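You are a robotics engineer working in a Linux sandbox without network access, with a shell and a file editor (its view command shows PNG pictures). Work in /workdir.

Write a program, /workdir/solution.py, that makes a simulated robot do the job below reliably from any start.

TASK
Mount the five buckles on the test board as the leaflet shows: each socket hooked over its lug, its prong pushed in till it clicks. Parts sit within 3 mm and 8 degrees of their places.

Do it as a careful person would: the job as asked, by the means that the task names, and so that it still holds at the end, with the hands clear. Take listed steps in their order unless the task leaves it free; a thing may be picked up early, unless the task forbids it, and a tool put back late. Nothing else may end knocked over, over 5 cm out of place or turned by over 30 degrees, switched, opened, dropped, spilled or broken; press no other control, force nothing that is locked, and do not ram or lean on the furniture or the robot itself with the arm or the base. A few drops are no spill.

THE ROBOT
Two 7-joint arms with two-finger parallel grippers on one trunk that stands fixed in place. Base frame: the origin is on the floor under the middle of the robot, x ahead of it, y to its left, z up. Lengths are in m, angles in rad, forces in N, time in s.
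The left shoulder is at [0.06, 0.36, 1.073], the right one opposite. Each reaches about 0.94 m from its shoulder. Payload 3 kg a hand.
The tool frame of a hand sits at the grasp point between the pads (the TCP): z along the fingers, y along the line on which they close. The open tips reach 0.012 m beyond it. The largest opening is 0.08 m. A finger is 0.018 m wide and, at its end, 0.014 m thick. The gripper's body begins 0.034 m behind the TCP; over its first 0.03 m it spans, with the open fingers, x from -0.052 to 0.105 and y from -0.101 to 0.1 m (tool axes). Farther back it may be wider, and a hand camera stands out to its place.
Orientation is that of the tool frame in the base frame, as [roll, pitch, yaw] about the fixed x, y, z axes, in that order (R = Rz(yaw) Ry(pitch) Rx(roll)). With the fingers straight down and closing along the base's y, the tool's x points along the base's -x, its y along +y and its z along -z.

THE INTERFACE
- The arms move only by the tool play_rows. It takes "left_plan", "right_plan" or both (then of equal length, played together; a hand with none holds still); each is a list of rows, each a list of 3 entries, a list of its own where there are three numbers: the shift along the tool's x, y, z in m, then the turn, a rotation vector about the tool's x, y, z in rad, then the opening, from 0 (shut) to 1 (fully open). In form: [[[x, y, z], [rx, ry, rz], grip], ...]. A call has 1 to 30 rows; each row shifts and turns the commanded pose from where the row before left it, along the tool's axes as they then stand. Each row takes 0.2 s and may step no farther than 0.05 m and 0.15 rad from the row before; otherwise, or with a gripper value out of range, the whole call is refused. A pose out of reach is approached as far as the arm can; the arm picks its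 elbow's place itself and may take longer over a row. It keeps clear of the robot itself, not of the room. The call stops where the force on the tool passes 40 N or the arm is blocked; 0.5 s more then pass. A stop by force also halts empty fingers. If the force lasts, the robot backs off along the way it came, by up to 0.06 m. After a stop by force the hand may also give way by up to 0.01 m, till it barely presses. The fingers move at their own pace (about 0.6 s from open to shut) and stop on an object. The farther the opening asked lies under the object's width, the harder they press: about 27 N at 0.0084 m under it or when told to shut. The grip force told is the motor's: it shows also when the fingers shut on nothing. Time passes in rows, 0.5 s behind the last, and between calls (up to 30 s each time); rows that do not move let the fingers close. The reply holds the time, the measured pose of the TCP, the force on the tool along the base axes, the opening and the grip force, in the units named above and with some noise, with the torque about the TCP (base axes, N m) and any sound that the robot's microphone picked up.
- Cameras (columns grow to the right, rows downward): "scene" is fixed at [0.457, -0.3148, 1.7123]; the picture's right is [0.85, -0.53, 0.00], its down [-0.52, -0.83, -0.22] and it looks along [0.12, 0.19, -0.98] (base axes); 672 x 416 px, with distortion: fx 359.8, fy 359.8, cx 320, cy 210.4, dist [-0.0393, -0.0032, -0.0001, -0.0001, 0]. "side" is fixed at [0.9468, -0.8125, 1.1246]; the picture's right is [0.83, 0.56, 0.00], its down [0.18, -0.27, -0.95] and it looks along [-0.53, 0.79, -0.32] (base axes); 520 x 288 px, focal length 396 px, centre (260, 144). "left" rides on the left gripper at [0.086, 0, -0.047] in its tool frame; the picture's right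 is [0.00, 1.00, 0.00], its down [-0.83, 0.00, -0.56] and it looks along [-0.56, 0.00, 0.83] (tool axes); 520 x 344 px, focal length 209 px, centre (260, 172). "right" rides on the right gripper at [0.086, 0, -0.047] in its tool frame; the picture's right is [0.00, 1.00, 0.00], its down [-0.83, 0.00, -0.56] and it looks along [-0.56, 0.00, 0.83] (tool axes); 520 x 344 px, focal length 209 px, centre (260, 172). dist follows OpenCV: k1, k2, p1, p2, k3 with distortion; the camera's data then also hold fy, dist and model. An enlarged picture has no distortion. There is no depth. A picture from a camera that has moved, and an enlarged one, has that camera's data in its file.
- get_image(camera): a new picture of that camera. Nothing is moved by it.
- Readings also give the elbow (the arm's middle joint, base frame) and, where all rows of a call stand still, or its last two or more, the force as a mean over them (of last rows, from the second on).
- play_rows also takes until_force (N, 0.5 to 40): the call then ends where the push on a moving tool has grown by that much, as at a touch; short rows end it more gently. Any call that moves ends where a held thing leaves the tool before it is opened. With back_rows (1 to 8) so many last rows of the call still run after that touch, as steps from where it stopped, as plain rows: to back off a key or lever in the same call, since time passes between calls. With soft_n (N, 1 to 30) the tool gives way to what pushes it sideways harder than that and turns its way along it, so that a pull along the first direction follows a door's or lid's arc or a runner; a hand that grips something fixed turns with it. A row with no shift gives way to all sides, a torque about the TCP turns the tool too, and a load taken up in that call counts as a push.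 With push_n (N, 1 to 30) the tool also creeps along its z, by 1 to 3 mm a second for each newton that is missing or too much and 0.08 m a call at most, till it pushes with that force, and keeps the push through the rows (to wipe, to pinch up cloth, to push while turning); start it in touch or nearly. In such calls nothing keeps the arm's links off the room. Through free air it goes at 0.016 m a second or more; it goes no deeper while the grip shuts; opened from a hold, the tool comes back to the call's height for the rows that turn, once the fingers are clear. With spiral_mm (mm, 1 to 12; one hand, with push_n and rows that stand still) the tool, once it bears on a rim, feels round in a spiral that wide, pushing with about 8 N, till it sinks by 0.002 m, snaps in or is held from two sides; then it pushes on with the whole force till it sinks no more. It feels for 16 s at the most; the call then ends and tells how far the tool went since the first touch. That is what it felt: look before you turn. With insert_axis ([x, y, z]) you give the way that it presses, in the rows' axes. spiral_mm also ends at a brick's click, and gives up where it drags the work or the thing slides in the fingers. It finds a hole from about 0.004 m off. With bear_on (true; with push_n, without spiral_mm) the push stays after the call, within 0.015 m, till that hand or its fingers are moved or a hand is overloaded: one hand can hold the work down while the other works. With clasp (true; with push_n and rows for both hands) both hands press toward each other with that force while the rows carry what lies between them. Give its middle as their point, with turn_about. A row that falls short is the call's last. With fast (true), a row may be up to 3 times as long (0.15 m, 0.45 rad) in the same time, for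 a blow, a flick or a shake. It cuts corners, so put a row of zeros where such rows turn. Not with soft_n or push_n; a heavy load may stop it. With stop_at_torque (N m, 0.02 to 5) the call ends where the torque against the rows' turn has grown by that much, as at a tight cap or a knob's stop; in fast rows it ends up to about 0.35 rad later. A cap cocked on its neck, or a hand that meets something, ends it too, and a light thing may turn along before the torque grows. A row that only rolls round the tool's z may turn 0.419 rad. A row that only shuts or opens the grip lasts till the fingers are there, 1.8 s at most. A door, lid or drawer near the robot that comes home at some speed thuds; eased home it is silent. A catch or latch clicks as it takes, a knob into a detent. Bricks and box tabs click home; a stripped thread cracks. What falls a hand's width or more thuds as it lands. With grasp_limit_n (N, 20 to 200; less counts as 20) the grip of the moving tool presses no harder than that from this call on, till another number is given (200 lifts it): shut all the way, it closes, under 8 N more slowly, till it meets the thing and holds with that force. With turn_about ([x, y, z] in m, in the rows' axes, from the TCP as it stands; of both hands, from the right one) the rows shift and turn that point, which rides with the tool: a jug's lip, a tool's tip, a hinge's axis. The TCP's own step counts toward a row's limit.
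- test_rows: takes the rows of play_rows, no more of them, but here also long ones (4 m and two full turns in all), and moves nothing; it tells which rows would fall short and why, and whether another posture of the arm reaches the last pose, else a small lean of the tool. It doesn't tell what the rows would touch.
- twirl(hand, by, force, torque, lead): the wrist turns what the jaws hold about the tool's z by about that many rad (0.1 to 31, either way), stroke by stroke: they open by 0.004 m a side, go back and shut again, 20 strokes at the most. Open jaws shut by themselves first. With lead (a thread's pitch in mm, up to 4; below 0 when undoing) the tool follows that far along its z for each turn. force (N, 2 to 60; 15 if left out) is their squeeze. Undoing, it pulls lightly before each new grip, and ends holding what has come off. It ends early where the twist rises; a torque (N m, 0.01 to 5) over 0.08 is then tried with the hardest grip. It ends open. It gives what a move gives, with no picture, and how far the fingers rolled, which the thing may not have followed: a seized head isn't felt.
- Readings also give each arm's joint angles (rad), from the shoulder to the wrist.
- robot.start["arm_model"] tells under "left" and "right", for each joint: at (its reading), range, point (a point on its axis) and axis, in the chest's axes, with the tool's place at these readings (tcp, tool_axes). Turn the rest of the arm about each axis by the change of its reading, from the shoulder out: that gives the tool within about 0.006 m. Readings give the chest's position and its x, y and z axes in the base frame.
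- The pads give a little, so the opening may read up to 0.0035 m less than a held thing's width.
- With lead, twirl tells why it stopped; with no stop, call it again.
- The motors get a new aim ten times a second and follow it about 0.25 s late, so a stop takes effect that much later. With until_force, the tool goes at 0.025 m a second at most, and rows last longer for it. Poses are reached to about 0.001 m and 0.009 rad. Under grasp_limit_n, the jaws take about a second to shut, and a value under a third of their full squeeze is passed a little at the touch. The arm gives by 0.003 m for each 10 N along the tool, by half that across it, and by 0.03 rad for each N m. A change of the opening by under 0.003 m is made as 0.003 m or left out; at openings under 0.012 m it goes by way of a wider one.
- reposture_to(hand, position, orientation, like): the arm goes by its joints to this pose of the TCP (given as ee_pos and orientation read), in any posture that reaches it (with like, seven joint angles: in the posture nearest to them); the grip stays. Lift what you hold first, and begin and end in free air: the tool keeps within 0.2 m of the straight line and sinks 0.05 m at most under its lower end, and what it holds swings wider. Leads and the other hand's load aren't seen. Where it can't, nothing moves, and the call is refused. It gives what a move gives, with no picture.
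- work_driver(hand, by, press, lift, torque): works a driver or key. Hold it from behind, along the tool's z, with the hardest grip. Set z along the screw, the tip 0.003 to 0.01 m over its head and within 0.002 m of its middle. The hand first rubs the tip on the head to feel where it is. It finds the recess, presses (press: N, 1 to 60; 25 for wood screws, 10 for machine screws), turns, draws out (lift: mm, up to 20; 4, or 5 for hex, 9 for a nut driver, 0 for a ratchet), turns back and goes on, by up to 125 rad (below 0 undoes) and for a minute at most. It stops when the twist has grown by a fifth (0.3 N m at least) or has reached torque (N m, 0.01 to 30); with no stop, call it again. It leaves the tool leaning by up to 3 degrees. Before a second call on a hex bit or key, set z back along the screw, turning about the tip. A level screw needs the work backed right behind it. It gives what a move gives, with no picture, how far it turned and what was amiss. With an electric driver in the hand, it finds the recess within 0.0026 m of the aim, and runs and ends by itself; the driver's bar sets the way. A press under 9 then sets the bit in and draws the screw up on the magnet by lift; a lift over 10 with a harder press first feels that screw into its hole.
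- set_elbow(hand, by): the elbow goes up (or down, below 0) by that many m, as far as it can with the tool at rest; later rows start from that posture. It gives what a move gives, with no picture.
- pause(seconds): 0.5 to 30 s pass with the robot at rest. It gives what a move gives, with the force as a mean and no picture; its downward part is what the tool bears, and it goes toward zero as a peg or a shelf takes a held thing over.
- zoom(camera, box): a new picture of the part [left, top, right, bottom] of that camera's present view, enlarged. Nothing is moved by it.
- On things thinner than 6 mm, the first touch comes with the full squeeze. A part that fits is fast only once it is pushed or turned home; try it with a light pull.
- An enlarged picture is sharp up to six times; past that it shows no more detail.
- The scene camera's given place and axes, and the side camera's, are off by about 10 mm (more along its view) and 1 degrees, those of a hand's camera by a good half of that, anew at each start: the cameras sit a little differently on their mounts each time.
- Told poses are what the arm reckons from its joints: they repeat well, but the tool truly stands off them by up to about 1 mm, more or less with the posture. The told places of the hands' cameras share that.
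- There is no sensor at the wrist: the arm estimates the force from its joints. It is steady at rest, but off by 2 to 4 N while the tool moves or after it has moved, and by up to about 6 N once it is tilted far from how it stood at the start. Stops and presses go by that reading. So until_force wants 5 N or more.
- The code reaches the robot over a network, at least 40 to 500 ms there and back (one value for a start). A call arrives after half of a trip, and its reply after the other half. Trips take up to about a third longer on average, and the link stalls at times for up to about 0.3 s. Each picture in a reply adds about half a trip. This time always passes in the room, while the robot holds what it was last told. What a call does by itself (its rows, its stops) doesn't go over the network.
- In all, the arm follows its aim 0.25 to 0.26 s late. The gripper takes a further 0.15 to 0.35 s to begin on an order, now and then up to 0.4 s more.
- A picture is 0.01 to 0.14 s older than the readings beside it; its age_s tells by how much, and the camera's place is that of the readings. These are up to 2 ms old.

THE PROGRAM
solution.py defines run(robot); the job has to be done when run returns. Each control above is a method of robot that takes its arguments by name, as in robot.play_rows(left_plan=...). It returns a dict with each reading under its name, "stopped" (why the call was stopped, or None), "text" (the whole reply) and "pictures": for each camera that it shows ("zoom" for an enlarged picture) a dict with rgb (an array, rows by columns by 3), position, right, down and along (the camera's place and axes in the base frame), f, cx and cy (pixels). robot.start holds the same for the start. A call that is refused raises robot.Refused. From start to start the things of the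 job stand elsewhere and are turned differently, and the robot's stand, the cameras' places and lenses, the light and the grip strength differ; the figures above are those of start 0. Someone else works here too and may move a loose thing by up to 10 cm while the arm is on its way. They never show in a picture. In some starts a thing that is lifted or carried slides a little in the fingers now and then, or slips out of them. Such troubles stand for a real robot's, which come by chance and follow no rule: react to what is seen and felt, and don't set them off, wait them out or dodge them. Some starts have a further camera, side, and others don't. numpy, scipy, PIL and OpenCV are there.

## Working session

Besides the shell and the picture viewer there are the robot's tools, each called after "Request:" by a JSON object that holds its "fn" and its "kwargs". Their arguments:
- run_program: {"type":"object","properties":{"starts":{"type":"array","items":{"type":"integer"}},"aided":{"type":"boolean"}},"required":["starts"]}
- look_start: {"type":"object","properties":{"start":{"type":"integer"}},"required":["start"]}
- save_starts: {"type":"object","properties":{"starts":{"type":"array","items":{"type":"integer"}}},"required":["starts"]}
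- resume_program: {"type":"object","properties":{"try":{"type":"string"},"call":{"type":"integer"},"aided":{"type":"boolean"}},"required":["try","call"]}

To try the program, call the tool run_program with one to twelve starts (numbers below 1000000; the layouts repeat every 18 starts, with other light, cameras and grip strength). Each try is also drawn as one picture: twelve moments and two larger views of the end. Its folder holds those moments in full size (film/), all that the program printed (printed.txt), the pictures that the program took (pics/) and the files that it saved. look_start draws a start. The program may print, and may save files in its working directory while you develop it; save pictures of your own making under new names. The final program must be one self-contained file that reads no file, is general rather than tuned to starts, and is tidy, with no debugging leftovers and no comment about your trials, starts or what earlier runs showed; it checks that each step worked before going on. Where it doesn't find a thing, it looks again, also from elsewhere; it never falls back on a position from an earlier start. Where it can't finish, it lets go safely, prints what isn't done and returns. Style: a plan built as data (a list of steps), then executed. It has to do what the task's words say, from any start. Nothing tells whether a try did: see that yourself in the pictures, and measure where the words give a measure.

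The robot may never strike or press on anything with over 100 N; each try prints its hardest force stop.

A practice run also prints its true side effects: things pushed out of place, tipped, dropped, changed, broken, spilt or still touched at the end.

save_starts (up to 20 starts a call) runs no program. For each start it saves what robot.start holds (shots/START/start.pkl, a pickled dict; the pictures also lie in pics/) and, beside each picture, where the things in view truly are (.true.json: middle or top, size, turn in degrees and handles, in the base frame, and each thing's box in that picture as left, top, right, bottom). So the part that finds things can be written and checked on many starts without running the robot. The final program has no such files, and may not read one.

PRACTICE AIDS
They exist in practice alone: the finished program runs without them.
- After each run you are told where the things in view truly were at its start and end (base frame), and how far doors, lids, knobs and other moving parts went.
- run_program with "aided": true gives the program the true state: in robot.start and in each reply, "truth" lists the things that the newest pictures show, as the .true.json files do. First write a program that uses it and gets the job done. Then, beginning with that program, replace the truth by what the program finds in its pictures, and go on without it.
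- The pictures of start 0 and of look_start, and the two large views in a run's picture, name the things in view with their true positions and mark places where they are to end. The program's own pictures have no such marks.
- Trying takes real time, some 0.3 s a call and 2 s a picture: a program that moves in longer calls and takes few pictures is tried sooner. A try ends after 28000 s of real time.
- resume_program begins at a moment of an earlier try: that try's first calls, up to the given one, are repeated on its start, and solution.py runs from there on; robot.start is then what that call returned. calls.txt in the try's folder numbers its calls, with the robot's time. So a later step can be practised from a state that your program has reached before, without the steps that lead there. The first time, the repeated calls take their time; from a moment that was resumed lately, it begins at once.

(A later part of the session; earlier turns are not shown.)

Request:
{"fn": "run_program", "kwargs": {"starts": [6012,6013,6014,6015,6016,6017,6018,6019,6020]}}

```text
start 6012: the program ran to its end; ended at 482 s after 332 calls; force stops 0; side effects: none; picture: runs/058_start6012/film.png
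truly, at the start (base frame, m): buckle socket middle [0.389, -0.078, 0.726], turned -62.0 degrees; buckle socket middle [0.376, 0.024, 0.726], turned -51.0 degrees; buckle socket middle [0.486, 0.178, 0.726], turned -42.0 degrees; buckle socket middle [0.417, -0.171, 0.726], turned -62.0 degrees; buckle socket middle [0.413, 0.073, 0.727], turned -42.0 degrees; buckle prong middle [0.524, -0.265, 0.726], turned -64.0 degrees; buckle prong middle [0.485, -0.233, 0.726], turned -42.0 degrees; buckle prong middle [0.596, -0.322, 0.726], turned -35.0 degrees; buckle prong middle [0.775, -0.172, 0.726], turned -49.0 degrees; buckle prong middle [0.737, -0.243, 0.727], turned -57.0 degrees; light switch rocker middle [0.766, 0.271, 1.193], turned to 7.0 degrees (shut -7.0, open 7.0); leaflet middle [0.778, 0.075, 0.853], turned -37.0 degrees; test board middle [0.58, -0.078, 0.736], turned -45.0 degrees; door lever middle [0.538, 0.554, 1.021], turned to -0.0 degrees (shut 0.0, open 40.0); bearing block middle [0.711, -0.428, 0.743], turned -39.0 degrees; bearing block middle [0.757, -0.382, 0.743], turned -31.0 degrees
truly, at the end (base frame, m): buckle socket middle [0.52, 0.044, 0.742], turned -44.0 degrees; buckle socket middle [0.556, 0.005, 0.742], turned -44.0 degrees; buckle socket middle [0.596, -0.036, 0.742], turned -45.0 degrees; buckle socket middle [0.638, -0.082, 0.742], turned -45.0 degrees; buckle socket middle [0.687, -0.135, 0.743], turned -45.0 degrees; buckle prong middle [0.507, 0.03, 0.742], turned -44.0 degrees; buckle prong middle [0.543, -0.008, 0.742], turned -44.0 degrees; buckle prong middle [0.583, -0.05, 0.742], turned -45.0 degrees; buckle prong middle [0.625, -0.095, 0.742], turned -45.0 degrees; buckle prong middle [0.673, -0.149,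 0.743], turned -45.0 degrees; door lever middle [0.538, 0.554, 1.021], turned to -0.0 degrees (shut 0.0, open 40.0); light switch rocker middle [0.766, 0.271, 1.193], turned to 7.0 degrees (shut -7.0, open 7.0); door middle [0.334, 0.758, 0.999], turned to 0.0 degrees (shut 0.0, open 100.0)
truly, parts that move: light switch rocker turns from -7 (shut) to 7 (open) degrees: 7 at the start, 7 to 7 on the way, 7 at the end; door lever turns from 0 (shut) to 40 (open) degrees: -0 at the start, -0 to -0 on the way, -0 at the end; door turns from 0 (shut) to 100 (open) degrees: 0 at the start, 0 to 0 on the way, 0 at the end

start 6013: the program ran to its end; ended at 568 s after 376 calls; force stops 0; side effects: none; picture: runs/058_start6013/film.png
truly, at the start (base frame, m): buckle socket middle [0.372, 0.009, 0.726], turned -3.0 degrees; buckle socket middle [0.437, -0.066, 0.726], turned -56.0 degrees; buckle socket middle [0.593, 0.265, 0.726], turned -60.0 degrees; buckle socket middle [0.533, -0.086, 0.726], turned -63.0 degrees; buckle socket middle [0.446, 0.108, 0.727], turned -24.0 degrees; buckle prong middle [0.704, -0.227, 0.726], turned -78.0 degrees; buckle prong middle [0.569, -0.18, 0.726], turned -51.0 degrees; buckle prong middle [0.755, -0.275, 0.726], turned -29.0 degrees; buckle prong middle [0.855, -0.139, 0.726], turned -24.0 degrees; buckle prong middle [0.801, -0.209, 0.727], turned -63.0 degrees; bearing block middle [0.781, -0.357, 0.743], turned -39.0 degrees; bearing block middle [0.827, -0.311, 0.743], turned -31.0 degrees; bearing block middle [0.824, -0.4, 0.743], turned -54.0 degrees; bearing block middle [0.87, -0.354, 0.743], turned -49.0 degrees; tumbler barrel middle [0.909, -0.272, 0.769], turned 135.0 degrees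; door lever middle [0.609, 0.625, 1.021], turned to -0.0 degrees (shut 0.0, open 40.0)
truly, at the end (base frame, m): buckle socket middle [0.59, 0.115, 0.742], turned -46.0 degrees; buckle socket middle [0.627, 0.077, 0.742], turned -46.0 degrees; buckle socket middle [0.666, 0.035, 0.742], turned -45.0 degrees; buckle socket middle [0.71, -0.012, 0.742], turned -45.0 degrees; buckle socket middle [0.758, -0.064, 0.743], turned -45.0 degrees; buckle prong middle [0.577, 0.102, 0.742], turned -46.0 degrees; buckle prong middle [0.613, 0.064, 0.742], turned -46.0 degrees; buckle prong middle [0.653, 0.022, 0.742], turned -45.0 degrees; buckle prong middle [0.697, -0.026, 0.742], turned -45.0 degrees; buckle prong middle [0.745, -0.077, 0.743], turned -45.0 degrees; door lever middle [0.609, 0.625, 1.021], turned to -0.0 degrees (shut 0.0, open 40.0)
truly, parts that move: door lever turns from 0 (shut) to 40 (open) degrees: -0 at the start, -0 to -0 on the way, -0 at the end; light switch rocker turns from -7 (shut) to 7 (open) degrees: 7 at the start, 7 to 7 on the way, 7 at the end
black prong, lay it before its socket: the black prong did not come up

start 6014: the program ran to its end; ended at 513 s after 339 calls; force stops 0; side effects: none; picture: runs/058_start6014/film.png
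truly, at the start (base frame, m): buckle socket middle [0.284, -0.096, 0.726], turned -30.0 degrees; buckle socket middle [0.36, -0.178, 0.726], turned -62.0 degrees; buckle socket middle [0.477, 0.065, 0.726], turned -25.0 degrees; buckle socket middle [0.433, -0.243, 0.726], turned -75.0 degrees; buckle socket middle [0.423, -0.01, 0.727], turned -31.0 degrees; buckle prong middle [0.546, -0.364, 0.726], turned -54.0 degrees; buckle prong middle [0.525, -0.278, 0.726], turned -52.0 degrees; buckle prong middle [0.626, -0.396, 0.726], turned -6.0 degrees; buckle prong middle [0.812, -0.279, 0.726], turned -23.0 degrees; buckle prong middle [0.743, -0.331, 0.727], turned -61.0 degrees; light switch rocker middle [0.766, 0.2, 1.193], turned to 7.0 degrees (shut -7.0, open 7.0); leaflet middle [0.753, 0.045, 0.853], turned -49.0 degrees; door lever middle [0.538, 0.483, 1.021], turned to -0.0 degrees (shut 0.0, open 40.0); test board middle [0.58, -0.148, 0.736], turned -45.0 degrees; bearing block middle [0.711, -0.499, 0.743], turned -39.0 degrees
truly, at the end (base frame, m): buckle socket middle [0.52, -0.027, 0.742], turned -45.0 degrees; buckle socket middle [0.556, -0.065, 0.742], turned -45.0 degrees; buckle socket middle [0.595, -0.107, 0.742], turned -45.0 degrees; buckle socket middle [0.639, -0.153, 0.742], turned -45.0 degrees; buckle socket middle [0.687, -0.206, 0.743], turned -45.0 degrees; buckle prong middle [0.506, -0.04, 0.742], turned -45.0 degrees; buckle prong middle [0.543, -0.078, 0.742], turned -45.0 degrees; buckle prong middle [0.582, -0.12, 0.742], turned -45.0 degrees; buckle prong middle [0.626, -0.167, 0.742], turned -45.0 degrees; buckle prong middle [0.674, -0.219, 0.743], turned -45.0 degrees; door lever middle [0.538, 0.483, 1.021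], turned to -0.0 degrees (shut 0.0, open 40.0); door middle [0.334, 0.687, 0.999], turned to 0.0 degrees (shut 0.0, open 100.0); light switch rocker middle [0.766, 0.2, 1.193], turned to 7.0 degrees (shut -7.0, open 7.0)
truly, parts that move: light switch rocker turns from -7 (shut) to 7 (open) degrees: 7 at the start, 7 to 7 on the way, 7 at the end; door lever turns from 0 (shut) to 40 (open) degrees: -0 at the start, -0 to -0 on the way, -0 at the end; door turns from 0 (shut) to 100 (open) degrees: 0 at the start, 0 to 0 on the way, 0 at the end

start 6015: the program ran to its end; ended at 546 s after 387 calls; force stops 0; side effects: none; picture: runs/058_start6015/film.png
truly, at the start (base frame, m): buckle socket middle [0.331, 0.019, 0.726], turned -48.0 degrees; buckle socket middle [0.442, -0.087, 0.726], turned -84.0 degrees; buckle socket middle [0.488, 0.145, 0.726], turned -53.0 degrees; buckle socket middle [0.483, -0.158, 0.726], turned -40.0 degrees; buckle socket middle [0.426, 0.058, 0.727], turned -40.0 degrees; buckle prong middle [0.57, -0.244, 0.726], turned -46.0 degrees; buckle prong middle [0.539, -0.211, 0.726], turned -46.0 degrees; buckle prong middle [0.688, -0.318, 0.726], turned -24.0 degrees; buckle prong middle [0.86, -0.122, 0.726], turned -72.0 degrees; buckle prong middle [0.776, -0.234, 0.727], turned -70.0 degrees; leaflet middle [0.744, 0.156, 0.853], turned -49.0 degrees; bearing block middle [0.746, -0.392, 0.743], turned -39.0 degrees; bearing block middle [0.792, -0.346, 0.743], turned -31.0 degrees; bearing block middle [0.788, -0.435, 0.743], turned -54.0 degrees; bearing block middle [0.834, -0.389, 0.743], turned -49.0 degrees; tumbler barrel middle [0.873, -0.308, 0.769], turned 135.0 degrees
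truly, at the end (base frame, m): buckle socket middle [0.555, 0.08, 0.742], turned -45.0 degrees; buckle socket middle [0.591, 0.041, 0.742], turned -45.0 degrees; buckle socket middle [0.631, -0.001, 0.742], turned -45.0 degrees; buckle socket middle [0.674, -0.047, 0.742], turned -45.0 degrees; buckle socket middle [0.722, -0.099, 0.743], turned -45.0 degrees; buckle prong middle [0.542, 0.067, 0.742], turned -45.0 degrees; buckle prong middle [0.578, 0.028, 0.742], turned -45.0 degrees; buckle prong middle [0.618, -0.014, 0.742], turned -45.0 degrees; buckle prong middle [0.661, -0.06, 0.742], turned -45.0 degrees; buckle prong middle [0.709, -0.112, 0.743], turned -45.0 degrees
black socket, hook it over its lug: the black socket has slipped out of the jaws

start 6016: the program ran to its end; ended at 608 s after 434 calls; force stops 0; side effects: none; picture: runs/058_start6016/film.png
truly, at the start (base frame, m): buckle socket middle [0.433, 0.064, 0.726], turned -36.0 degrees; buckle socket middle [0.443, -0.035, 0.726], turned -52.0 degrees; buckle socket middle [0.527, 0.208, 0.726], turned -36.0 degrees; buckle socket middle [0.521, -0.07, 0.726], turned -30.0 degrees; buckle socket middle [0.474, 0.143, 0.727], turned -19.0 degrees; buckle prong middle [0.638, -0.246, 0.726], turned -64.0 degrees; buckle prong middle [0.557, -0.134, 0.726], turned -31.0 degrees; buckle prong middle [0.743, -0.237, 0.726], turned -8.0 degrees; buckle prong middle [0.866, -0.093, 0.726], turned -62.0 degrees; buckle prong middle [0.812, -0.165, 0.727], turned -36.0 degrees; leaflet middle [0.814, 0.204, 0.853], turned -44.0 degrees; bearing block middle [0.781, -0.357, 0.743], turned -39.0 degrees; bearing block middle [0.827, -0.311, 0.743], turned -31.0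 degrees; bearing block middle [0.824, -0.4, 0.743], turned -54.0 degrees; tumbler barrel middle [0.909, -0.272, 0.769], turned 135.0 degrees; test board middle [0.651, -0.007, 0.736], turned -45.0 degrees
truly, at the end (base frame, m): buckle socket middle [0.591, 0.115, 0.742], turned -45.0 degrees; buckle socket middle [0.627, 0.077, 0.742], turned -45.0 degrees; buckle socket middle [0.666, 0.034, 0.742], turned -45.0 degrees; buckle socket middle [0.709, -0.011, 0.742], turned -45.0 degrees; buckle socket middle [0.758, -0.063, 0.743], turned -45.0 degrees; buckle prong middle [0.578, 0.102, 0.742], turned -45.0 degrees; buckle prong middle [0.613, 0.064, 0.742], turned -45.0 degrees; buckle prong middle [0.653, 0.021, 0.742], turned -45.0 degrees; buckle prong middle [0.696, -0.025, 0.742], turned -45.0 degrees; buckle prong middle [0.744, -0.077, 0.743], turned -45.0 degrees
black socket, hook it over its lug: the right arm did not get through: stopped in row 15 (right hand): the held thing left the tool; the commanded pose is now the measured one

start 6017: the program ran to its end; ended at 622 s after 361 calls; force stops 0; side effects: none; picture: runs/058_start6017/film.png
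truly, at the start (base frame, m): buckle socket middle [0.404, -0.094, 0.726], turned -10.0 degrees; buckle socket middle [0.365, -0.056, 0.726], turned -61.0 degrees; buckle socket middle [0.489, 0.116, 0.726], turned -35.0 degrees; buckle socket middle [0.479, -0.154, 0.726], turned -59.0 degrees; buckle socket middle [0.394, 0.056, 0.727], turned -24.0 degrees; buckle prong middle [0.516, -0.274, 0.726], turned -44.0 degrees; buckle prong middle [0.491, -0.23, 0.726], turned -63.0 degrees; buckle prong middle [0.664, -0.326, 0.726], turned 7.0 degrees; buckle prong middle [0.832, -0.195, 0.726], turned -43.0 degrees; buckle prong middle [0.716, -0.243, 0.727], turned -43.0 degrees; light switch rocker middle [0.766, 0.271, 1.193], turned to 7.0 degrees (shut -7.0, open 7.0); leaflet middle [0.743, 0.088, 0.853], turned -44.0 degrees; test board middle [0.58, -0.078, 0.736], turned -45.0 degrees; door lever middle [0.538, 0.554, 1.021], turned to -0.0 degrees (shut 0.0, open 40.0); bearing block middle [0.711, -0.428, 0.743], turned -39.0 degrees; bearing block middle [0.757, -0.382, 0.743], turned -31.0 degrees
truly, at the end (base frame, m): buckle socket middle [0.52, 0.044, 0.742], turned -44.0 degrees; buckle socket middle [0.556, 0.006, 0.742], turned -46.0 degrees; buckle socket middle [0.595, -0.036, 0.742], turned -45.0 degrees; buckle socket middle [0.639, -0.082, 0.742], turned -45.0 degrees; buckle socket middle [0.688, -0.135, 0.743], turned -45.0 degrees; buckle prong middle [0.507, 0.031, 0.742], turned -44.0 degrees; buckle prong middle [0.543, -0.007, 0.742], turned -46.0 degrees; buckle prong middle [0.582, -0.049, 0.742], turned -45.0 degrees; buckle prong middle [0.625, -0.095, 0.742], turned -45.0 degrees; buckle prong middle [0.674, -0.148,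 0.743], turned -45.0 degrees; door lever middle [0.538, 0.554, 1.021], turned to -0.0 degrees (shut 0.0, open 40.0); light switch rocker middle [0.766, 0.271, 1.193], turned to 7.0 degrees (shut -7.0, open 7.0); door middle [0.334, 0.758, 0.999], turned to 0.0 degrees (shut 0.0, open 100.0)
truly, parts that move: light switch rocker turns from -7 (shut) to 7 (open) degrees: 7 at the start, 7 to 7 on the way, 7 at the end; door lever turns from 0 (shut) to 40 (open) degrees: -0 at the start, -0 to -0 on the way, -0 at the end; door turns from 0 (shut) to 100 (open) degrees: 0 at the start, 0 to 0 on the way, 0 at the end

start 6018: the program ran to its end; ended at 965 s after 566 calls; force stops 0; side effects: none; picture: runs/058_start6018/film.png
truly, at the start (base frame, m): buckle socket middle [0.308, -0.125, 0.726], turned -51.0 degrees; buckle socket middle [0.385, -0.164, 0.726], turned -65.0 degrees; buckle socket middle [0.491, 0.04, 0.726], turned -59.0 degrees; buckle socket middle [0.437, -0.242, 0.726], turned -67.0 degrees; buckle socket middle [0.411, 0.002, 0.727], turned -75.0 degrees; buckle prong middle [0.532, -0.343, 0.726], turned -34.0 degrees; buckle prong middle [0.51, -0.278, 0.726], turned -36.0 degrees; buckle prong middle [0.608, -0.384, 0.726], turned -34.0 degrees; buckle prong middle [0.768, -0.257, 0.726], turned -40.0 degrees; buckle prong middle [0.713, -0.34, 0.727], turned -41.0 degrees; leaflet middle [0.749, 0.05, 0.853], turned -41.0 degrees; bearing block middle [0.711, -0.499, 0.743], turned -39.0 degrees; test board middle [0.58, -0.148, 0.736], turned -45.0 degrees; bearing block middle [0.757, -0.453, 0.743], turned -31.0 degrees; bearing block middle [0.753, -0.541, 0.743], turned -54.0 degrees; tumbler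 barrel middle [0.838, -0.414, 0.769], turned 135.0 degrees
truly, at the end (base frame, m): buckle socket middle [0.52, -0.027, 0.742], turned -45.0 degrees; buckle socket middle [0.556, -0.065, 0.742], turned -45.0 degrees; buckle socket middle [0.595, -0.106, 0.742], turned -45.0 degrees; buckle socket middle [0.639, -0.153, 0.742], turned -45.0 degrees; buckle socket middle [0.687, -0.205, 0.743], turned -45.0 degrees; buckle prong middle [0.507, -0.04, 0.742], turned -45.0 degrees; buckle prong middle [0.542, -0.078, 0.742], turned -45.0 degrees; buckle prong middle [0.582, -0.119, 0.742], turned -45.0 degrees; buckle prong middle [0.626, -0.167, 0.742], turned -45.0 degrees; buckle prong middle [0.674, -0.218, 0.743], turned -45.0 degrees; door middle [0.334, 0.687, 0.999], turned to 0.0 degrees (shut 0.0, open 100.0)
truly, parts that move: door turns from 0 (shut) to 100 (open) degrees: 0 at the start, 0 to 0 on the way, 0 at the end
green socket, hook it over its lug: the right arm did not get through: stopped in row 9 (right hand): the held thing left the tool; the commanded pose is now the measured one
green socket, lay it where the jaws have room: the green socket is not where it was
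red prong, lay it before its socket: the jaws missed the red prong
red prong, lay it before its socket: the right arm did not get through: stopped in row 10 (right hand): the held thing left the tool; the commanded pose is now the measured one

start 6019: the program ran to its end; ended at 615 s after 330 calls; force stops 0; side effects: none; picture: runs/058_start6019/film.png
truly, at the start (base frame, m): buckle socket middle [0.362, 0.038, 0.726], turned -18.0 degrees; buckle socket middle [0.411, -0.083, 0.726], turned -77.0 degrees; buckle socket middle [0.493, 0.173, 0.726], turned -32.0 degrees; buckle socket middle [0.483, -0.152, 0.726], turned -56.0 degrees; buckle socket middle [0.442, 0.118, 0.727], turned -42.0 degrees; buckle prong middle [0.595, -0.226, 0.726], turned -77.0 degrees; buckle prong middle [0.547, -0.18, 0.726], turned -29.0 degrees; buckle prong middle [0.634, -0.301, 0.726], turned -55.0 degrees; buckle prong middle [0.831, -0.214, 0.726], turned -25.0 degrees; buckle prong middle [0.759, -0.256, 0.727], turned -52.0 degrees; test board middle [0.615, -0.042, 0.736], turned -45.0 degrees; leaflet middle [0.744, 0.148, 0.853], turned -41.0 degrees; door lever middle [0.573, 0.589, 1.021], turned to -0.0 degrees (shut 0.0, open 40.0); light switch rocker middle [0.802, 0.307, 1.193], turned to 7.0 degrees (shut -7.0, open 7.0); bearing block middle [0.746, -0.392, 0.743], turned -39.0 degrees; bearing block middle [0.792, -0.346, 0.743], turned -31.0 degrees
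truly, at the end (base frame, m): buckle socket middle [0.555, 0.079, 0.742], turned -46.0 degrees; buckle socket middle [0.591, 0.042, 0.742], turned -45.0 degrees; buckle socket middle [0.631, -0.001, 0.742], turned -45.0 degrees; buckle socket middle [0.674, -0.047, 0.742], turned -45.0 degrees; buckle socket middle [0.722, -0.099, 0.743], turned -45.0 degrees; buckle prong middle [0.542, 0.066, 0.742], turned -46.0 degrees; buckle prong middle [0.578, 0.028, 0.742], turned -45.0 degrees; buckle prong middle [0.618, -0.014, 0.742], turned -45.0 degrees; buckle prong middle [0.661, -0.061, 0.742], turned -45.0 degrees; buckle prong middle [0.709, -0.112, 0.743], turned -45.0 degrees; door lever middle [0.573, 0.589, 1.021], turned to -0.0 degrees (shut 0.0, open 40.0); light switch rocker middle [0.802, 0.307, 1.193], turned to 7.0 degrees (shut -7.0, open 7.0)
truly, parts that move: door lever turns from 0 (shut) to 40 (open) degrees: -0 at the start, -0 to -0 on the way, -0 at the end; light switch rocker turns from -7 (shut) to 7 (open) degrees: 7 at the start, 7 to 7 on the way, 7 at the end

start 6020: the program ran to its end; ended at 565 s after 369 calls; force stops 0; side effects: none; picture: runs/058_start6020/film.png
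truly, at the start (base frame, m): buckle socket middle [0.329, -0.008, 0.726], turned -14.0 degrees; buckle socket middle [0.418, -0.087, 0.726], turned -53.0 degrees; buckle socket middle [0.483, 0.161, 0.726], turned -22.0 degrees; buckle socket middle [0.416, -0.171, 0.726], turned -57.0 degrees; buckle socket middle [0.408, 0.062, 0.727], turned -60.0 degrees; buckle prong middle [0.611, -0.314, 0.726], turned -57.0 degrees; buckle prong middle [0.507, -0.202, 0.726], turned -23.0 degrees; buckle prong middle [0.672, -0.346, 0.726], turned -45.0 degrees; buckle prong middle [0.825, -0.205, 0.726], turned -30.0 degrees; buckle prong middle [0.757, -0.283, 0.727], turned -63.0 degrees; leaflet middle [0.75, 0.114, 0.853], turned -41.0 degrees; test board middle [0.58, -0.078, 0.736], turned -45.0 degrees; bearing block middle [0.711, -0.428, 0.743], turned -39.0 degrees; bearing block middle [0.757, -0.382, 0.743], turned -31.0 degrees; door lever middle [0.538, 0.554, 1.021], turned to -0.0 degrees (shut 0.0, open 40.0); bearing block middle [0.753, -0.47, 0.743], turned -54.0 degrees
truly, at the end (base frame, m): buckle socket middle [0.52, 0.043, 0.742], turned -45.0 degrees; buckle socket middle [0.556, 0.006, 0.742], turned -45.0 degrees; buckle socket middle [0.596, -0.036, 0.742], turned -45.0 degrees; buckle socket middle [0.639, -0.083, 0.742], turned -45.0 degrees; buckle socket middle [0.687, -0.134, 0.743], turned -45.0 degrees; buckle prong middle [0.507, 0.03, 0.742], turned -45.0 degrees; buckle prong middle [0.542, -0.007, 0.742], turned -45.0 degrees; buckle prong middle [0.583, -0.05, 0.742], turned -45.0 degrees; buckle prong middle [0.626, -0.096, 0.742], turned -45.0 degrees; buckle prong middle [0.674, -0.147, 0.743], turned -45.0 degrees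; door lever middle [0.538, 0.554, 1.021], turned to -0.0 degrees (shut 0.0, open 40.0); door middle [0.334, 0.758, 0.999], turned to 0.0 degrees (shut 0.0, open 100.0)
truly, parts that move: door lever turns from 0 (shut) to 40 (open) degrees: -0 at the start, -0 to -0 on the way, -0 at the end; door turns from 0 (shut) to 100 (open) degrees: 0 at the start, 0 to 0 on the way, 0 at the end
green prong, lay it before its socket: the right arm did not get through: stopped in row 11 (right hand): the held thing left the tool; the commanded pose is now the measured one
```

Request:
{"fn": "run_program", "kwargs": {"starts": [6021,6022,6023,6024,6025,6026,6027,6028,6029]}}

```text
start 6021: the program ran to its end; ended at 768 s after 463 calls; force stops 0; side effects: none; picture: runs/059_start6021/film.png
truly, at the start (base frame, m): buckle socket middle [0.441, 0.011, 0.726], turned -30.0 degrees; buckle socket middle [0.506, -0.01, 0.726], turned -55.0 degrees; buckle socket middle [0.669, 0.243, 0.726], turned -66.0 degrees; buckle socket middle [0.552, -0.091, 0.726], turned -49.0 degrees; buckle socket middle [0.529, 0.139, 0.727], turned -36.0 degrees; buckle prong middle [0.68, -0.15, 0.726], turned -32.0 degrees; buckle prong middle [0.623, -0.12, 0.726], turned -48.0 degrees; buckle prong middle [0.751, -0.233, 0.726], turned -61.0 degrees; buckle prong middle [0.902, -0.107, 0.726], turned -48.0 degrees; buckle prong middle [0.909, -0.195, 0.727], turned -47.0 degrees; bearing block middle [0.852, -0.357, 0.743], turned -39.0 degrees; test board middle [0.721, -0.007, 0.736], turned -45.0 degrees; bearing block middle [0.898, -0.311, 0.743], turned -31.0 degrees; door lever middle [0.679, 0.625, 1.021], turned to -0.0 degrees (shut 0.0,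 open 40.0); bearing block middle [0.894, -0.4, 0.743], turned -54.0 degrees; bearing block middle [0.94, -0.354, 0.743], turned -49.0 degrees
truly, at the end (base frame, m): buckle socket middle [0.661, 0.115, 0.742], turned -45.0 degrees; buckle socket middle [0.698, 0.076, 0.742], turned -45.0 degrees; buckle socket middle [0.737, 0.034, 0.742], turned -45.0 degrees; buckle socket middle [0.78, -0.012, 0.742], turned -45.0 degrees; buckle socket middle [0.829, -0.064, 0.743], turned -45.0 degrees; buckle prong middle [0.647, 0.101, 0.742], turned -45.0 degrees; buckle prong middle [0.684, 0.063, 0.742], turned -45.0 degrees; buckle prong middle [0.723, 0.021, 0.742], turned -45.0 degrees; buckle prong middle [0.767, -0.025, 0.742], turned -45.0 degrees; buckle prong middle [0.815, -0.077, 0.743], turned -45.0 degrees; door lever middle [0.679, 0.625, 1.021], turned to -0.0 degrees (shut 0.0, open 40.0)
truly, parts that move: door lever turns from 0 (shut) to 40 (open) degrees: -0 at the start, -0 to -0 on the way, -0 at the end
black socket, hook it over its lug: the right arm did not get through: stopped in row 16 (right hand): the held thing left the tool; the commanded pose is now the measured one
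yellow prong, lay it before its socket: the jaws missed the yellow prong

start 6022: the program ran to its end; ended at 666 s after 413 calls; force stops 0; side effects: none; picture: runs/059_start6022/film.png
truly, at the start (base frame, m): buckle socket middle [0.397, 0.097, 0.726], turned -35.0 degrees; buckle socket middle [0.416, -0.036, 0.726], turned -44.0 degrees; buckle socket middle [0.591, 0.264, 0.726], turned -5.0 degrees; buckle socket middle [0.499, -0.091, 0.726], turned -33.0 degrees; buckle socket middle [0.478, 0.127, 0.727], turned -43.0 degrees; buckle prong middle [0.631, -0.198, 0.726], turned -54.0 degrees; buckle prong middle [0.553, -0.162, 0.726], turned -24.0 degrees; buckle prong middle [0.669, -0.254, 0.726], turned -29.0 degrees; buckle prong middle [0.883, -0.121, 0.726], turned -38.0 degrees; buckle prong middle [0.811, -0.21, 0.727], turned -54.0 degrees; door lever middle [0.609, 0.625, 1.021], turned to -0.0 degrees (shut 0.0, open 40.0); test board middle [0.651, -0.007, 0.736], turned -45.0 degrees; bearing block middle [0.781, -0.357, 0.743], turned -39.0 degrees; leaflet middle [0.868, 0.151, 0.853], turned -42.0 degrees; bearing block middle [0.827, -0.311, 0.743], turned -31.0 degrees
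truly, at the end (base frame, m): buckle socket middle [0.59, 0.115, 0.742], turned -46.0 degrees; buckle socket middle [0.627, 0.076, 0.742], turned -45.0 degrees; buckle socket middle [0.666, 0.034, 0.742], turned -45.0 degrees; buckle socket middle [0.709, -0.012, 0.742], turned -45.0 degrees; buckle socket middle [0.757, -0.064, 0.743], turned -45.0 degrees; buckle prong middle [0.577, 0.102, 0.742], turned -46.0 degrees; buckle prong middle [0.614, 0.063, 0.742], turned -45.0 degrees; buckle prong middle [0.653, 0.021, 0.742], turned -45.0 degrees; buckle prong middle [0.696, -0.025, 0.742], turned -45.0 degrees; buckle prong middle [0.744, -0.077, 0.743], turned -45.0 degrees; door lever middle [0.609, 0.625, 1.021], turned to -0.0 degrees (shut 0.0, open 40.0)
truly, parts that move: door lever turns from 0 (shut) to 40 (open) degrees: -0 at the start, -0 to -0 on the way, -0 at the end
green prong, lay it before its socket: the jaws missed the green prong

start 6023: the program ran to its end; ended at 721 s after 547 calls; force stops 0; side effects: none; picture: runs/059_start6023/film.png
truly, at the start (base frame, m): buckle socket middle [0.371, -0.065, 0.726], turned -31.0 degrees; buckle socket middle [0.424, -0.036, 0.726], turned -78.0 degrees; buckle socket middle [0.506, 0.138, 0.726], turned -26.0 degrees; buckle socket middle [0.48, -0.147, 0.726], turned -67.0 degrees; buckle socket middle [0.435, 0.093, 0.727], turned -25.0 degrees; buckle prong middle [0.574, -0.261, 0.726], turned -59.0 degrees; buckle prong middle [0.533, -0.191, 0.726], turned -47.0 degrees; buckle prong middle [0.642, -0.28, 0.726], turned -22.0 degrees; buckle prong middle [0.792, -0.167, 0.726], turned -41.0 degrees; buckle prong middle [0.755, -0.244, 0.727], turned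 -24.0 degrees; leaflet middle [0.796, 0.13, 0.853], turned -49.0 degrees; bearing block middle [0.746, -0.392, 0.743], turned -39.0 degrees; door lever middle [0.573, 0.589, 1.021], turned to -0.0 degrees (shut 0.0, open 40.0); bearing block middle [0.792, -0.346, 0.743], turned -31.0 degrees; bearing block middle [0.788, -0.435, 0.743], turned -54.0 degrees; test board middle [0.615, -0.042, 0.736], turned -45.0 degrees
truly, at the end (base frame, m): buckle socket middle [0.555, 0.08, 0.742], turned -45.0 degrees; buckle socket middle [0.591, 0.042, 0.742], turned -45.0 degrees; buckle socket middle [0.631, -0.001, 0.742], turned -45.0 degrees; buckle socket middle [0.674, -0.047, 0.742], turned -46.0 degrees; buckle socket middle [0.723, -0.1, 0.743], turned -45.0 degrees; buckle prong middle [0.542, 0.066, 0.742], turned -45.0 degrees; buckle prong middle [0.578, 0.028, 0.742], turned -45.0 degrees; buckle prong middle [0.617, -0.014, 0.742], turned -45.0 degrees; buckle prong middle [0.661, -0.06, 0.742], turned -46.0 degrees; buckle prong middle [0.71, -0.113, 0.743], turned -45.0 degrees; door lever middle [0.573, 0.589, 1.021], turned to -0.0 degrees (shut 0.0, open 40.0)
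truly, parts that move: door lever turns from 0 (shut) to 40 (open) degrees: -0 at the start, -0 to -0 on the way, -0 at the end
black socket, hook it over its lug: the right arm did not get through: stopped in row 9 (right hand): the held thing left the tool; the commanded pose is now the measured one
black socket, lay it where the jaws have room: the black socket is not where it was
blue socket, hook it over its lug: the blue socket is not where it was

start 6024: the program ran to its end; ended at 535 s after 370 calls; force stops 0; side effects: none; picture: runs/059_start6024/film.png
truly, at the start (base frame, m): buckle socket middle [0.363, -0.106, 0.726], turned -26.0 degrees; buckle socket middle [0.447, -0.131, 0.726], turned -61.0 degrees; buckle socket middle [0.526, 0.116, 0.726], turned -62.0 degrees; buckle socket middle [0.486, -0.191, 0.726], turned -43.0 degrees; buckle socket middle [0.445, 0.025, 0.727], turned -12.0 degrees; buckle prong middle [0.621, -0.302, 0.726], turned -28.0 degrees; buckle prong middle [0.556, -0.275, 0.726], turned -27.0 degrees; buckle prong middle [0.643, -0.38, 0.726], turned -44.0 degrees; buckle prong middle [0.818, -0.242, 0.726], turned -34.0 degrees; buckle prong middle [0.752, -0.309, 0.727], turned -57.0 degrees; test board middle [0.615, -0.113, 0.736], turned -45.0 degrees; leaflet middle [0.769, 0.08, 0.853], turned -45.0 degrees; door lever middle [0.573, 0.519, 1.021], turned to -0.0 degrees (shut 0.0, open 40.0); bearing block middle [0.746, -0.463, 0.743], turned -39.0 degrees; bearing block middle [0.792, -0.417, 0.743], turned -31.0 degrees
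truly, at the end (base frame, m): buckle socket middle [0.556, 0.009, 0.742], turned -45.0 degrees; buckle socket middle [0.592, -0.03, 0.742], turned -45.0 degrees; buckle socket middle [0.631, -0.071, 0.742], turned -45.0 degrees; buckle socket middle [0.674, -0.118, 0.742], turned -45.0 degrees; buckle socket middle [0.722, -0.17, 0.743], turned -45.0 degrees; buckle prong middle [0.543, -0.005, 0.742], turned -45.0 degrees; buckle prong middle [0.579, -0.043, 0.742], turned -45.0 degrees; buckle prong middle [0.617, -0.085, 0.742], turned -45.0 degrees; buckle prong middle [0.66, -0.131, 0.742], turned -45.0 degrees; buckle prong middle [0.709, -0.183, 0.743], turned -45.0 degrees; door lever middle [0.573, 0.519, 1.021], turned to -0.0 degrees (shut 0.0, open 40.0); door middle [0.369, 0.723, 0.999], turned to 0.0 degrees (shut 0.0, open 100.0)
truly, parts that move: door lever turns from 0 (shut) to 40 (open) degrees: -0 at the start, -0 to -0 on the way, -0 at the end; door turns from 0 (shut) to 100 (open) degrees: 0 at the start, 0 to 0 on the way, 0 at the end
black socket, hook it over its lug: the jaws missed the black socket

start 6025: the program ran to its end; ended at 599 s after 405 calls; force stops 0; side effects: none; picture: runs/059_start6025/film.png
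truly, at the start (base frame, m): buckle socket middle [0.403, -0.028, 0.726], turned -37.0 degrees; buckle socket middle [0.424, -0.089, 0.726], turned -21.0 degrees; buckle socket middle [0.543, 0.119, 0.726], turned -14.0 degrees; buckle socket middle [0.514, -0.196, 0.726], turned -63.0 degrees; buckle socket middle [0.465, 0.05, 0.727], turned -40.0 degrees; buckle prong middle [0.651, -0.307, 0.726], turned -71.0 degrees; buckle prong middle [0.607, -0.21, 0.726], turned -29.0 degrees; buckle prong middle [0.726, -0.348, 0.726], turned -35.0 degrees; buckle prong middle [0.876, -0.195, 0.726], turned -26.0 degrees; buckle prong middle [0.81, -0.239, 0.727], turned -44.0 degrees; leaflet middle [0.77, 0.106, 0.853], turned -46.0 degrees; light switch rocker middle [0.837, 0.271, 1.193], turned to 7.0 degrees (shut -7.0, open 7.0); test board middle [0.651, -0.078, 0.736], turned -45.0 degrees; bearing block middle [0.781, -0.428, 0.743], turned -39.0 degrees; bearing block middle [0.827, -0.382, 0.743], turned -31.0 degrees; door lever middle [0.609, 0.554, 1.021], turned to -0.0 degrees (shut 0.0, open 40.0)
truly, at the end (base frame, m): buckle socket middle [0.591, 0.044, 0.742], turned -45.0 degrees; buckle socket middle [0.627, 0.006, 0.742], turned -45.0 degrees; buckle socket middle [0.666, -0.036, 0.742], turned -45.0 degrees; buckle socket middle [0.709, -0.082, 0.742], turned -45.0 degrees; buckle socket middle [0.758, -0.135, 0.743], turned -45.0 degrees; buckle prong middle [0.578, 0.031, 0.742], turned -45.0 degrees; buckle prong middle [0.613, -0.007, 0.742], turned -45.0 degrees; buckle prong middle [0.653, -0.049, 0.742], turned -45.0 degrees; buckle prong middle [0.696, -0.095, 0.742], turned -45.0 degrees; buckle prong middle [0.745, -0.148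, 0.743], turned -45.0 degrees; door lever middle [0.609, 0.554, 1.021], turned to -0.0 degrees (shut 0.0, open 40.0); door middle [0.404, 0.758, 0.999], turned to 0.0 degrees (shut 0.0, open 100.0)
truly, parts that move: light switch rocker turns from -7 (shut) to 7 (open) degrees: 7 at the start, 7 to 7 on the way, 7 at the end; door lever turns from 0 (shut) to 40 (open) degrees: -0 at the start, -0 to -0 on the way, -0 at the end; door turns from 0 (shut) to 100 (open) degrees: 0 at the start, 0 to 0 on the way, 0 at the end
yellow socket, hook it over its lug: the jaws missed the yellow socket
yellow prong, lay it before its socket: the right arm did not get through: stopped in row 1 (right hand): the held thing left the tool; the commanded pose is now the measured one

start 6026: the program ran to its end; ended at 579 s after 340 calls; force stops 0; side effects: none; picture: runs/059_start6026/film.png
truly, at the start (base frame, m): buckle socket middle [0.421, -0.1, 0.726], turned -28.0 degrees; buckle socket middle [0.505, -0.173, 0.726], turned -48.0 degrees; buckle socket middle [0.563, 0.076, 0.726], turned -20.0 degrees; buckle socket middle [0.489, -0.241, 0.726], turned -47.0 degrees; buckle socket middle [0.456, -0.017, 0.727], turned -52.0 degrees; buckle prong middle [0.618, -0.331, 0.726], turned -70.0 degrees; buckle prong middle [0.547, -0.283, 0.726], turned -13.0 degrees; buckle prong middle [0.707, -0.396, 0.726], turned -45.0 degrees; buckle prong middle [0.87, -0.267, 0.726], turned -35.0 degrees; buckle prong middle [0.814, -0.336, 0.727], turned -37.0 degrees; door lever middle [0.609, 0.483, 1.021], turned to -0.0 degrees (shut 0.0, open 40.0); light switch rocker middle [0.837, 0.2, 1.193], turned to 7.0 degrees (shut -7.0, open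 7.0); bearing block middle [0.781, -0.499, 0.743], turned -39.0 degrees; test board middle [0.651, -0.148, 0.736], turned -45.0 degrees; bearing block middle [0.827, -0.453, 0.743], turned -31.0 degrees; bearing block middle [0.824, -0.541, 0.743], turned -54.0 degrees
truly, at the end (base frame, m): buckle socket middle [0.591, -0.027, 0.742], turned -45.0 degrees; buckle socket middle [0.627, -0.065, 0.742], turned -45.0 degrees; buckle socket middle [0.666, -0.107, 0.742], turned -45.0 degrees; buckle socket middle [0.71, -0.154, 0.742], turned -45.0 degrees; buckle socket middle [0.758, -0.205, 0.743], turned -45.0 degrees; buckle prong middle [0.578, -0.04, 0.742], turned -45.0 degrees; buckle prong middle [0.614, -0.078, 0.742], turned -45.0 degrees; buckle prong middle [0.653, -0.12, 0.742], turned -45.0 degrees; buckle prong middle [0.696, -0.167, 0.742], turned -45.0 degrees; buckle prong middle [0.745, -0.219, 0.743], turned -45.0 degrees; door lever middle [0.609, 0.483, 1.021], turned to -0.0 degrees (shut 0.0, open 40.0); door middle [0.404, 0.687, 0.999], turned to 0.0 degrees (shut 0.0, open 100.0)
truly, parts that move: door lever turns from 0 (shut) to 40 (open) degrees: -0 at the start, -0 to -0 on the way, -0 at the end; light switch rocker turns from -7 (shut) to 7 (open) degrees: 7 at the start, 7 to 7 on the way, 7 at the end; door turns from 0 (shut) to 100 (open) degrees: 0 at the start, 0 to 0 on the way, 0 at the end

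start 6027: the program ran to its end; ended at 556 s after 373 calls; force stops 0; side effects: none; picture: runs/059_start6027/film.png
truly, at the start (base frame, m): buckle socket middle [0.337, -0.036, 0.726], turned 1.0 degrees; buckle socket middle [0.423, -0.092, 0.726], turned -60.0 degrees; buckle socket middle [0.468, 0.111, 0.726], turned -54.0 degrees; buckle socket middle [0.447, -0.191, 0.726], turned -57.0 degrees; buckle socket middle [0.38, 0.057, 0.727], turned -42.0 degrees; buckle prong middle [0.59, -0.29, 0.726], turned -35.0 degrees; buckle prong middle [0.522, -0.235, 0.726], turned -18.0 degrees; buckle prong middle [0.658, -0.339, 0.726], turned -24.0 degrees; buckle prong middle [0.788, -0.166, 0.726], turned -45.0 degrees; buckle prong middle [0.724, -0.285, 0.727], turned -86.0 degrees; leaflet middle [0.799, 0.042, 0.853], turned -45.0 degrees; light switch rocker middle [0.766, 0.271, 1.193], turned to 7.0 degrees (shut -7.0, open 7.0); bearing block middle [0.711, -0.428, 0.743], turned -39.0 degrees; test board middle [0.58, -0.078, 0.736], turned -45.0 degrees; bearing block middle [0.757, -0.382, 0.743], turned -31.0 degrees; bearing block middle [0.753, -0.47, 0.743], turned -54.0 degrees
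truly, at the end (base frame, m): buckle socket middle [0.52, 0.045, 0.742], turned -45.0 degrees; buckle socket middle [0.556, 0.006, 0.742], turned -45.0 degrees; buckle socket middle [0.596, -0.036, 0.742], turned -45.0 degrees; buckle socket middle [0.639, -0.083, 0.742], turned -45.0 degrees; buckle socket middle [0.687, -0.135, 0.743], turned -45.0 degrees; buckle prong middle [0.507, 0.031, 0.742], turned -45.0 degrees; buckle prong middle [0.543, -0.008, 0.742], turned -45.0 degrees; buckle prong middle [0.583, -0.049, 0.742], turned -45.0 degrees; buckle prong middle [0.626, -0.096, 0.742], turned -45.0 degrees; buckle prong middle [0.674, -0.148, 0.743], turned -45.0 degrees; door lever middle [0.538, 0.554, 1.021], turned to -0.0 degrees (shut 0.0, open 40.0); light switch rocker middle [0.766, 0.271, 1.193], turned to 7.0 degrees (shut -7.0, open 7.0); door middle [0.334, 0.758, 0.999], turned to 0.0 degrees (shut 0.0, open 100.0)
truly, parts that move: light switch rocker turns from -7 (shut) to 7 (open) degrees: 7 at the start, 7 to 7 on the way, 7 at the end; door lever turns from 0 (shut) to 40 (open) degrees: -0 at the start, -0 to -0 on the way, -0 at the end; door turns from 0 (shut) to 100 (open) degrees: 0 at the start, 0 to 0 on the way, 0 at the end
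yellow socket, hook it over its lug: the jaws missed the yellow socket

start 6028: the program ran to its end; ended at 643 s after 372 calls; force stops 0; side effects: none; picture: runs/059_start6028/film.png
truly, at the start (base frame, m): buckle socket middle [0.286, -0.022, 0.726], turned -47.0 degrees; buckle socket middle [0.336, -0.079, 0.726], turned -53.0 degrees; buckle socket middle [0.447, 0.083, 0.726], turned -41.0 degrees; buckle socket middle [0.445, -0.151, 0.726], turned -58.0 degrees; buckle socket middle [0.381, 0.05, 0.727], turned -28.0 degrees; buckle prong middle [0.556, -0.265, 0.726], turned -71.0 degrees; buckle prong middle [0.516, -0.22, 0.726], turned -49.0 degrees; buckle prong middle [0.617, -0.35, 0.726], turned -38.0 degrees; buckle prong middle [0.822, -0.159, 0.726], turned -75.0 degrees; buckle prong middle [0.74, -0.271, 0.727], turned -84.0 degrees; leaflet middle [0.722, 0.117, 0.853], turned -49.0 degrees; light switch rocker middle [0.766, 0.271, 1.193], turned to 7.0 degrees (shut -7.0, open 7.0); test board middle [0.58, -0.078, 0.736], turned -45.0 degrees; door lever middle [0.538, 0.554, 1.021], turned to -0.0 degrees (shut 0.0, open 40.0); bearing block middle [0.711, -0.428, 0.743], turned -39.0 degrees; bearing block middle [0.757, -0.382, 0.743], turned -31.0 degrees
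truly, at the end (base frame, m): buckle socket middle [0.52, 0.043, 0.742], turned -45.0 degrees; buckle socket middle [0.555, 0.005, 0.742], turned -45.0 degrees; buckle socket middle [0.596, -0.037, 0.742], turned -44.0 degrees; buckle socket middle [0.638, -0.083, 0.742], turned -45.0 degrees; buckle socket middle [0.686, -0.135, 0.743], turned -45.0 degrees; buckle prong middle [0.506, 0.03, 0.742], turned -45.0 degrees; buckle prong middle [0.542, -0.008, 0.742], turned -45.0 degrees; buckle prong middle [0.583, -0.05, 0.742], turned -44.0 degrees; buckle prong middle [0.625, -0.096, 0.742], turned -45.0 degrees; buckle prong middle [0.673, -0.148, 0.743], turned -45.0 degrees; door lever middle [0.538, 0.554, 1.021], turned to -0.0 degrees (shut 0.0, open 40.0); light switch rocker middle [0.766, 0.271, 1.193], turned to 7.0 degrees (shut -7.0, open 7.0); door middle [0.334, 0.758, 0.999], turned to 0.0 degrees (shut 0.0, open 100.0)
truly, parts that move: light switch rocker turns from -7 (shut) to 7 (open) degrees: 7 at the start, 7 to 7 on the way, 7 at the end; door lever turns from 0 (shut) to 40 (open) degrees: -0 at the start, -0 to -0 on the way, -0 at the end; door turns from 0 (shut) to 100 (open) degrees: 0 at the start, 0 to 0 on the way, 0 at the end
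green socket, hook it over its lug: the jaws missed the green socket

start 6029: the program ran to its end; ended at 792 s after 449 calls; force stops 0; side effects: none; picture: runs/059_start6029/film.png
truly, at the start (base frame, m): buckle socket middle [0.276, 0.139, 0.726], turned 23.0 degrees; buckle socket middle [0.369, 0.166, 0.726], turned 8.0 degrees; buckle socket middle [0.294, 0.347, 0.726], turned -6.0 degrees; buckle socket middle [0.474, 0.14, 0.726], turned 20.0 degrees; buckle socket middle [0.303, 0.282, 0.727], turned -1.0 degrees; buckle prong middle [0.722, 0.171, 0.726], turned -1.0 degrees; buckle prong middle [0.577, 0.142, 0.726], turned 14.0 degrees; buckle prong middle [0.773, 0.159, 0.726], turned -3.0 degrees; buckle prong middle [0.784, 0.372, 0.726], turned -15.0 degrees; buckle prong middle [0.757, 0.258, 0.727], turned -17.0 degrees; light switch rocker middle [0.4, 0.684, 1.193], turned to 7.0 degrees (shut -7.0, open 7.0); leaflet middle [0.561, 0.563, 0.853], turned 3.0 degrees; test board middle [0.515, 0.305, 0.736], turned 0.0 degrees; bearing block middle [0.855, 0.15, 0.743], turned 6.0 degrees; bearing block middle [0.855, 0.215, 0.743], turned 14.0 degrees
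truly, at the end (base frame, m): buckle socket middle [0.386, 0.349, 0.742], turned 0.0 degrees; buckle socket middle [0.439, 0.347, 0.742], turned 0.0 degrees; buckle socket middle [0.497, 0.346, 0.742], turned 0.0 degrees; buckle socket middle [0.56, 0.343, 0.742], turned 1.0 degrees; buckle socket middle [0.631, 0.341, 0.743], turned 0.0 degrees; buckle prong middle [0.386, 0.33, 0.742], turned 0.0 degrees; buckle prong middle [0.439, 0.328, 0.742], turned 0.0 degrees; buckle prong middle [0.497, 0.327, 0.742], turned 0.0 degrees; buckle prong middle [0.561, 0.325, 0.742], turned 1.0 degrees; buckle prong middle [0.631, 0.322, 0.743], turned 0.0 degrees; light switch rocker middle [0.4, 0.684, 1.193], turned to 7.0 degrees (shut -7.0, open 7.0); leaflet middle [0.561, 0.563, 0.853], turned 3.0 degrees; test board middle [0.515, 0.305, 0.736], turned 0.0 degrees
truly, parts that move: light switch rocker turns from -7 (shut) to 7 (open) degrees: 7 at the start, 7 to 7 on the way, 7 at the end; door lever turns from 0 (shut) to 40 (open) degrees: -0 at the start, -0 to -0 on the way, -0 at the end
yellow socket, lay it where the jaws have room: the left arm did not get through: stopped in row 8 (left hand): the held thing left the tool; the commanded pose is now the measured one
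```

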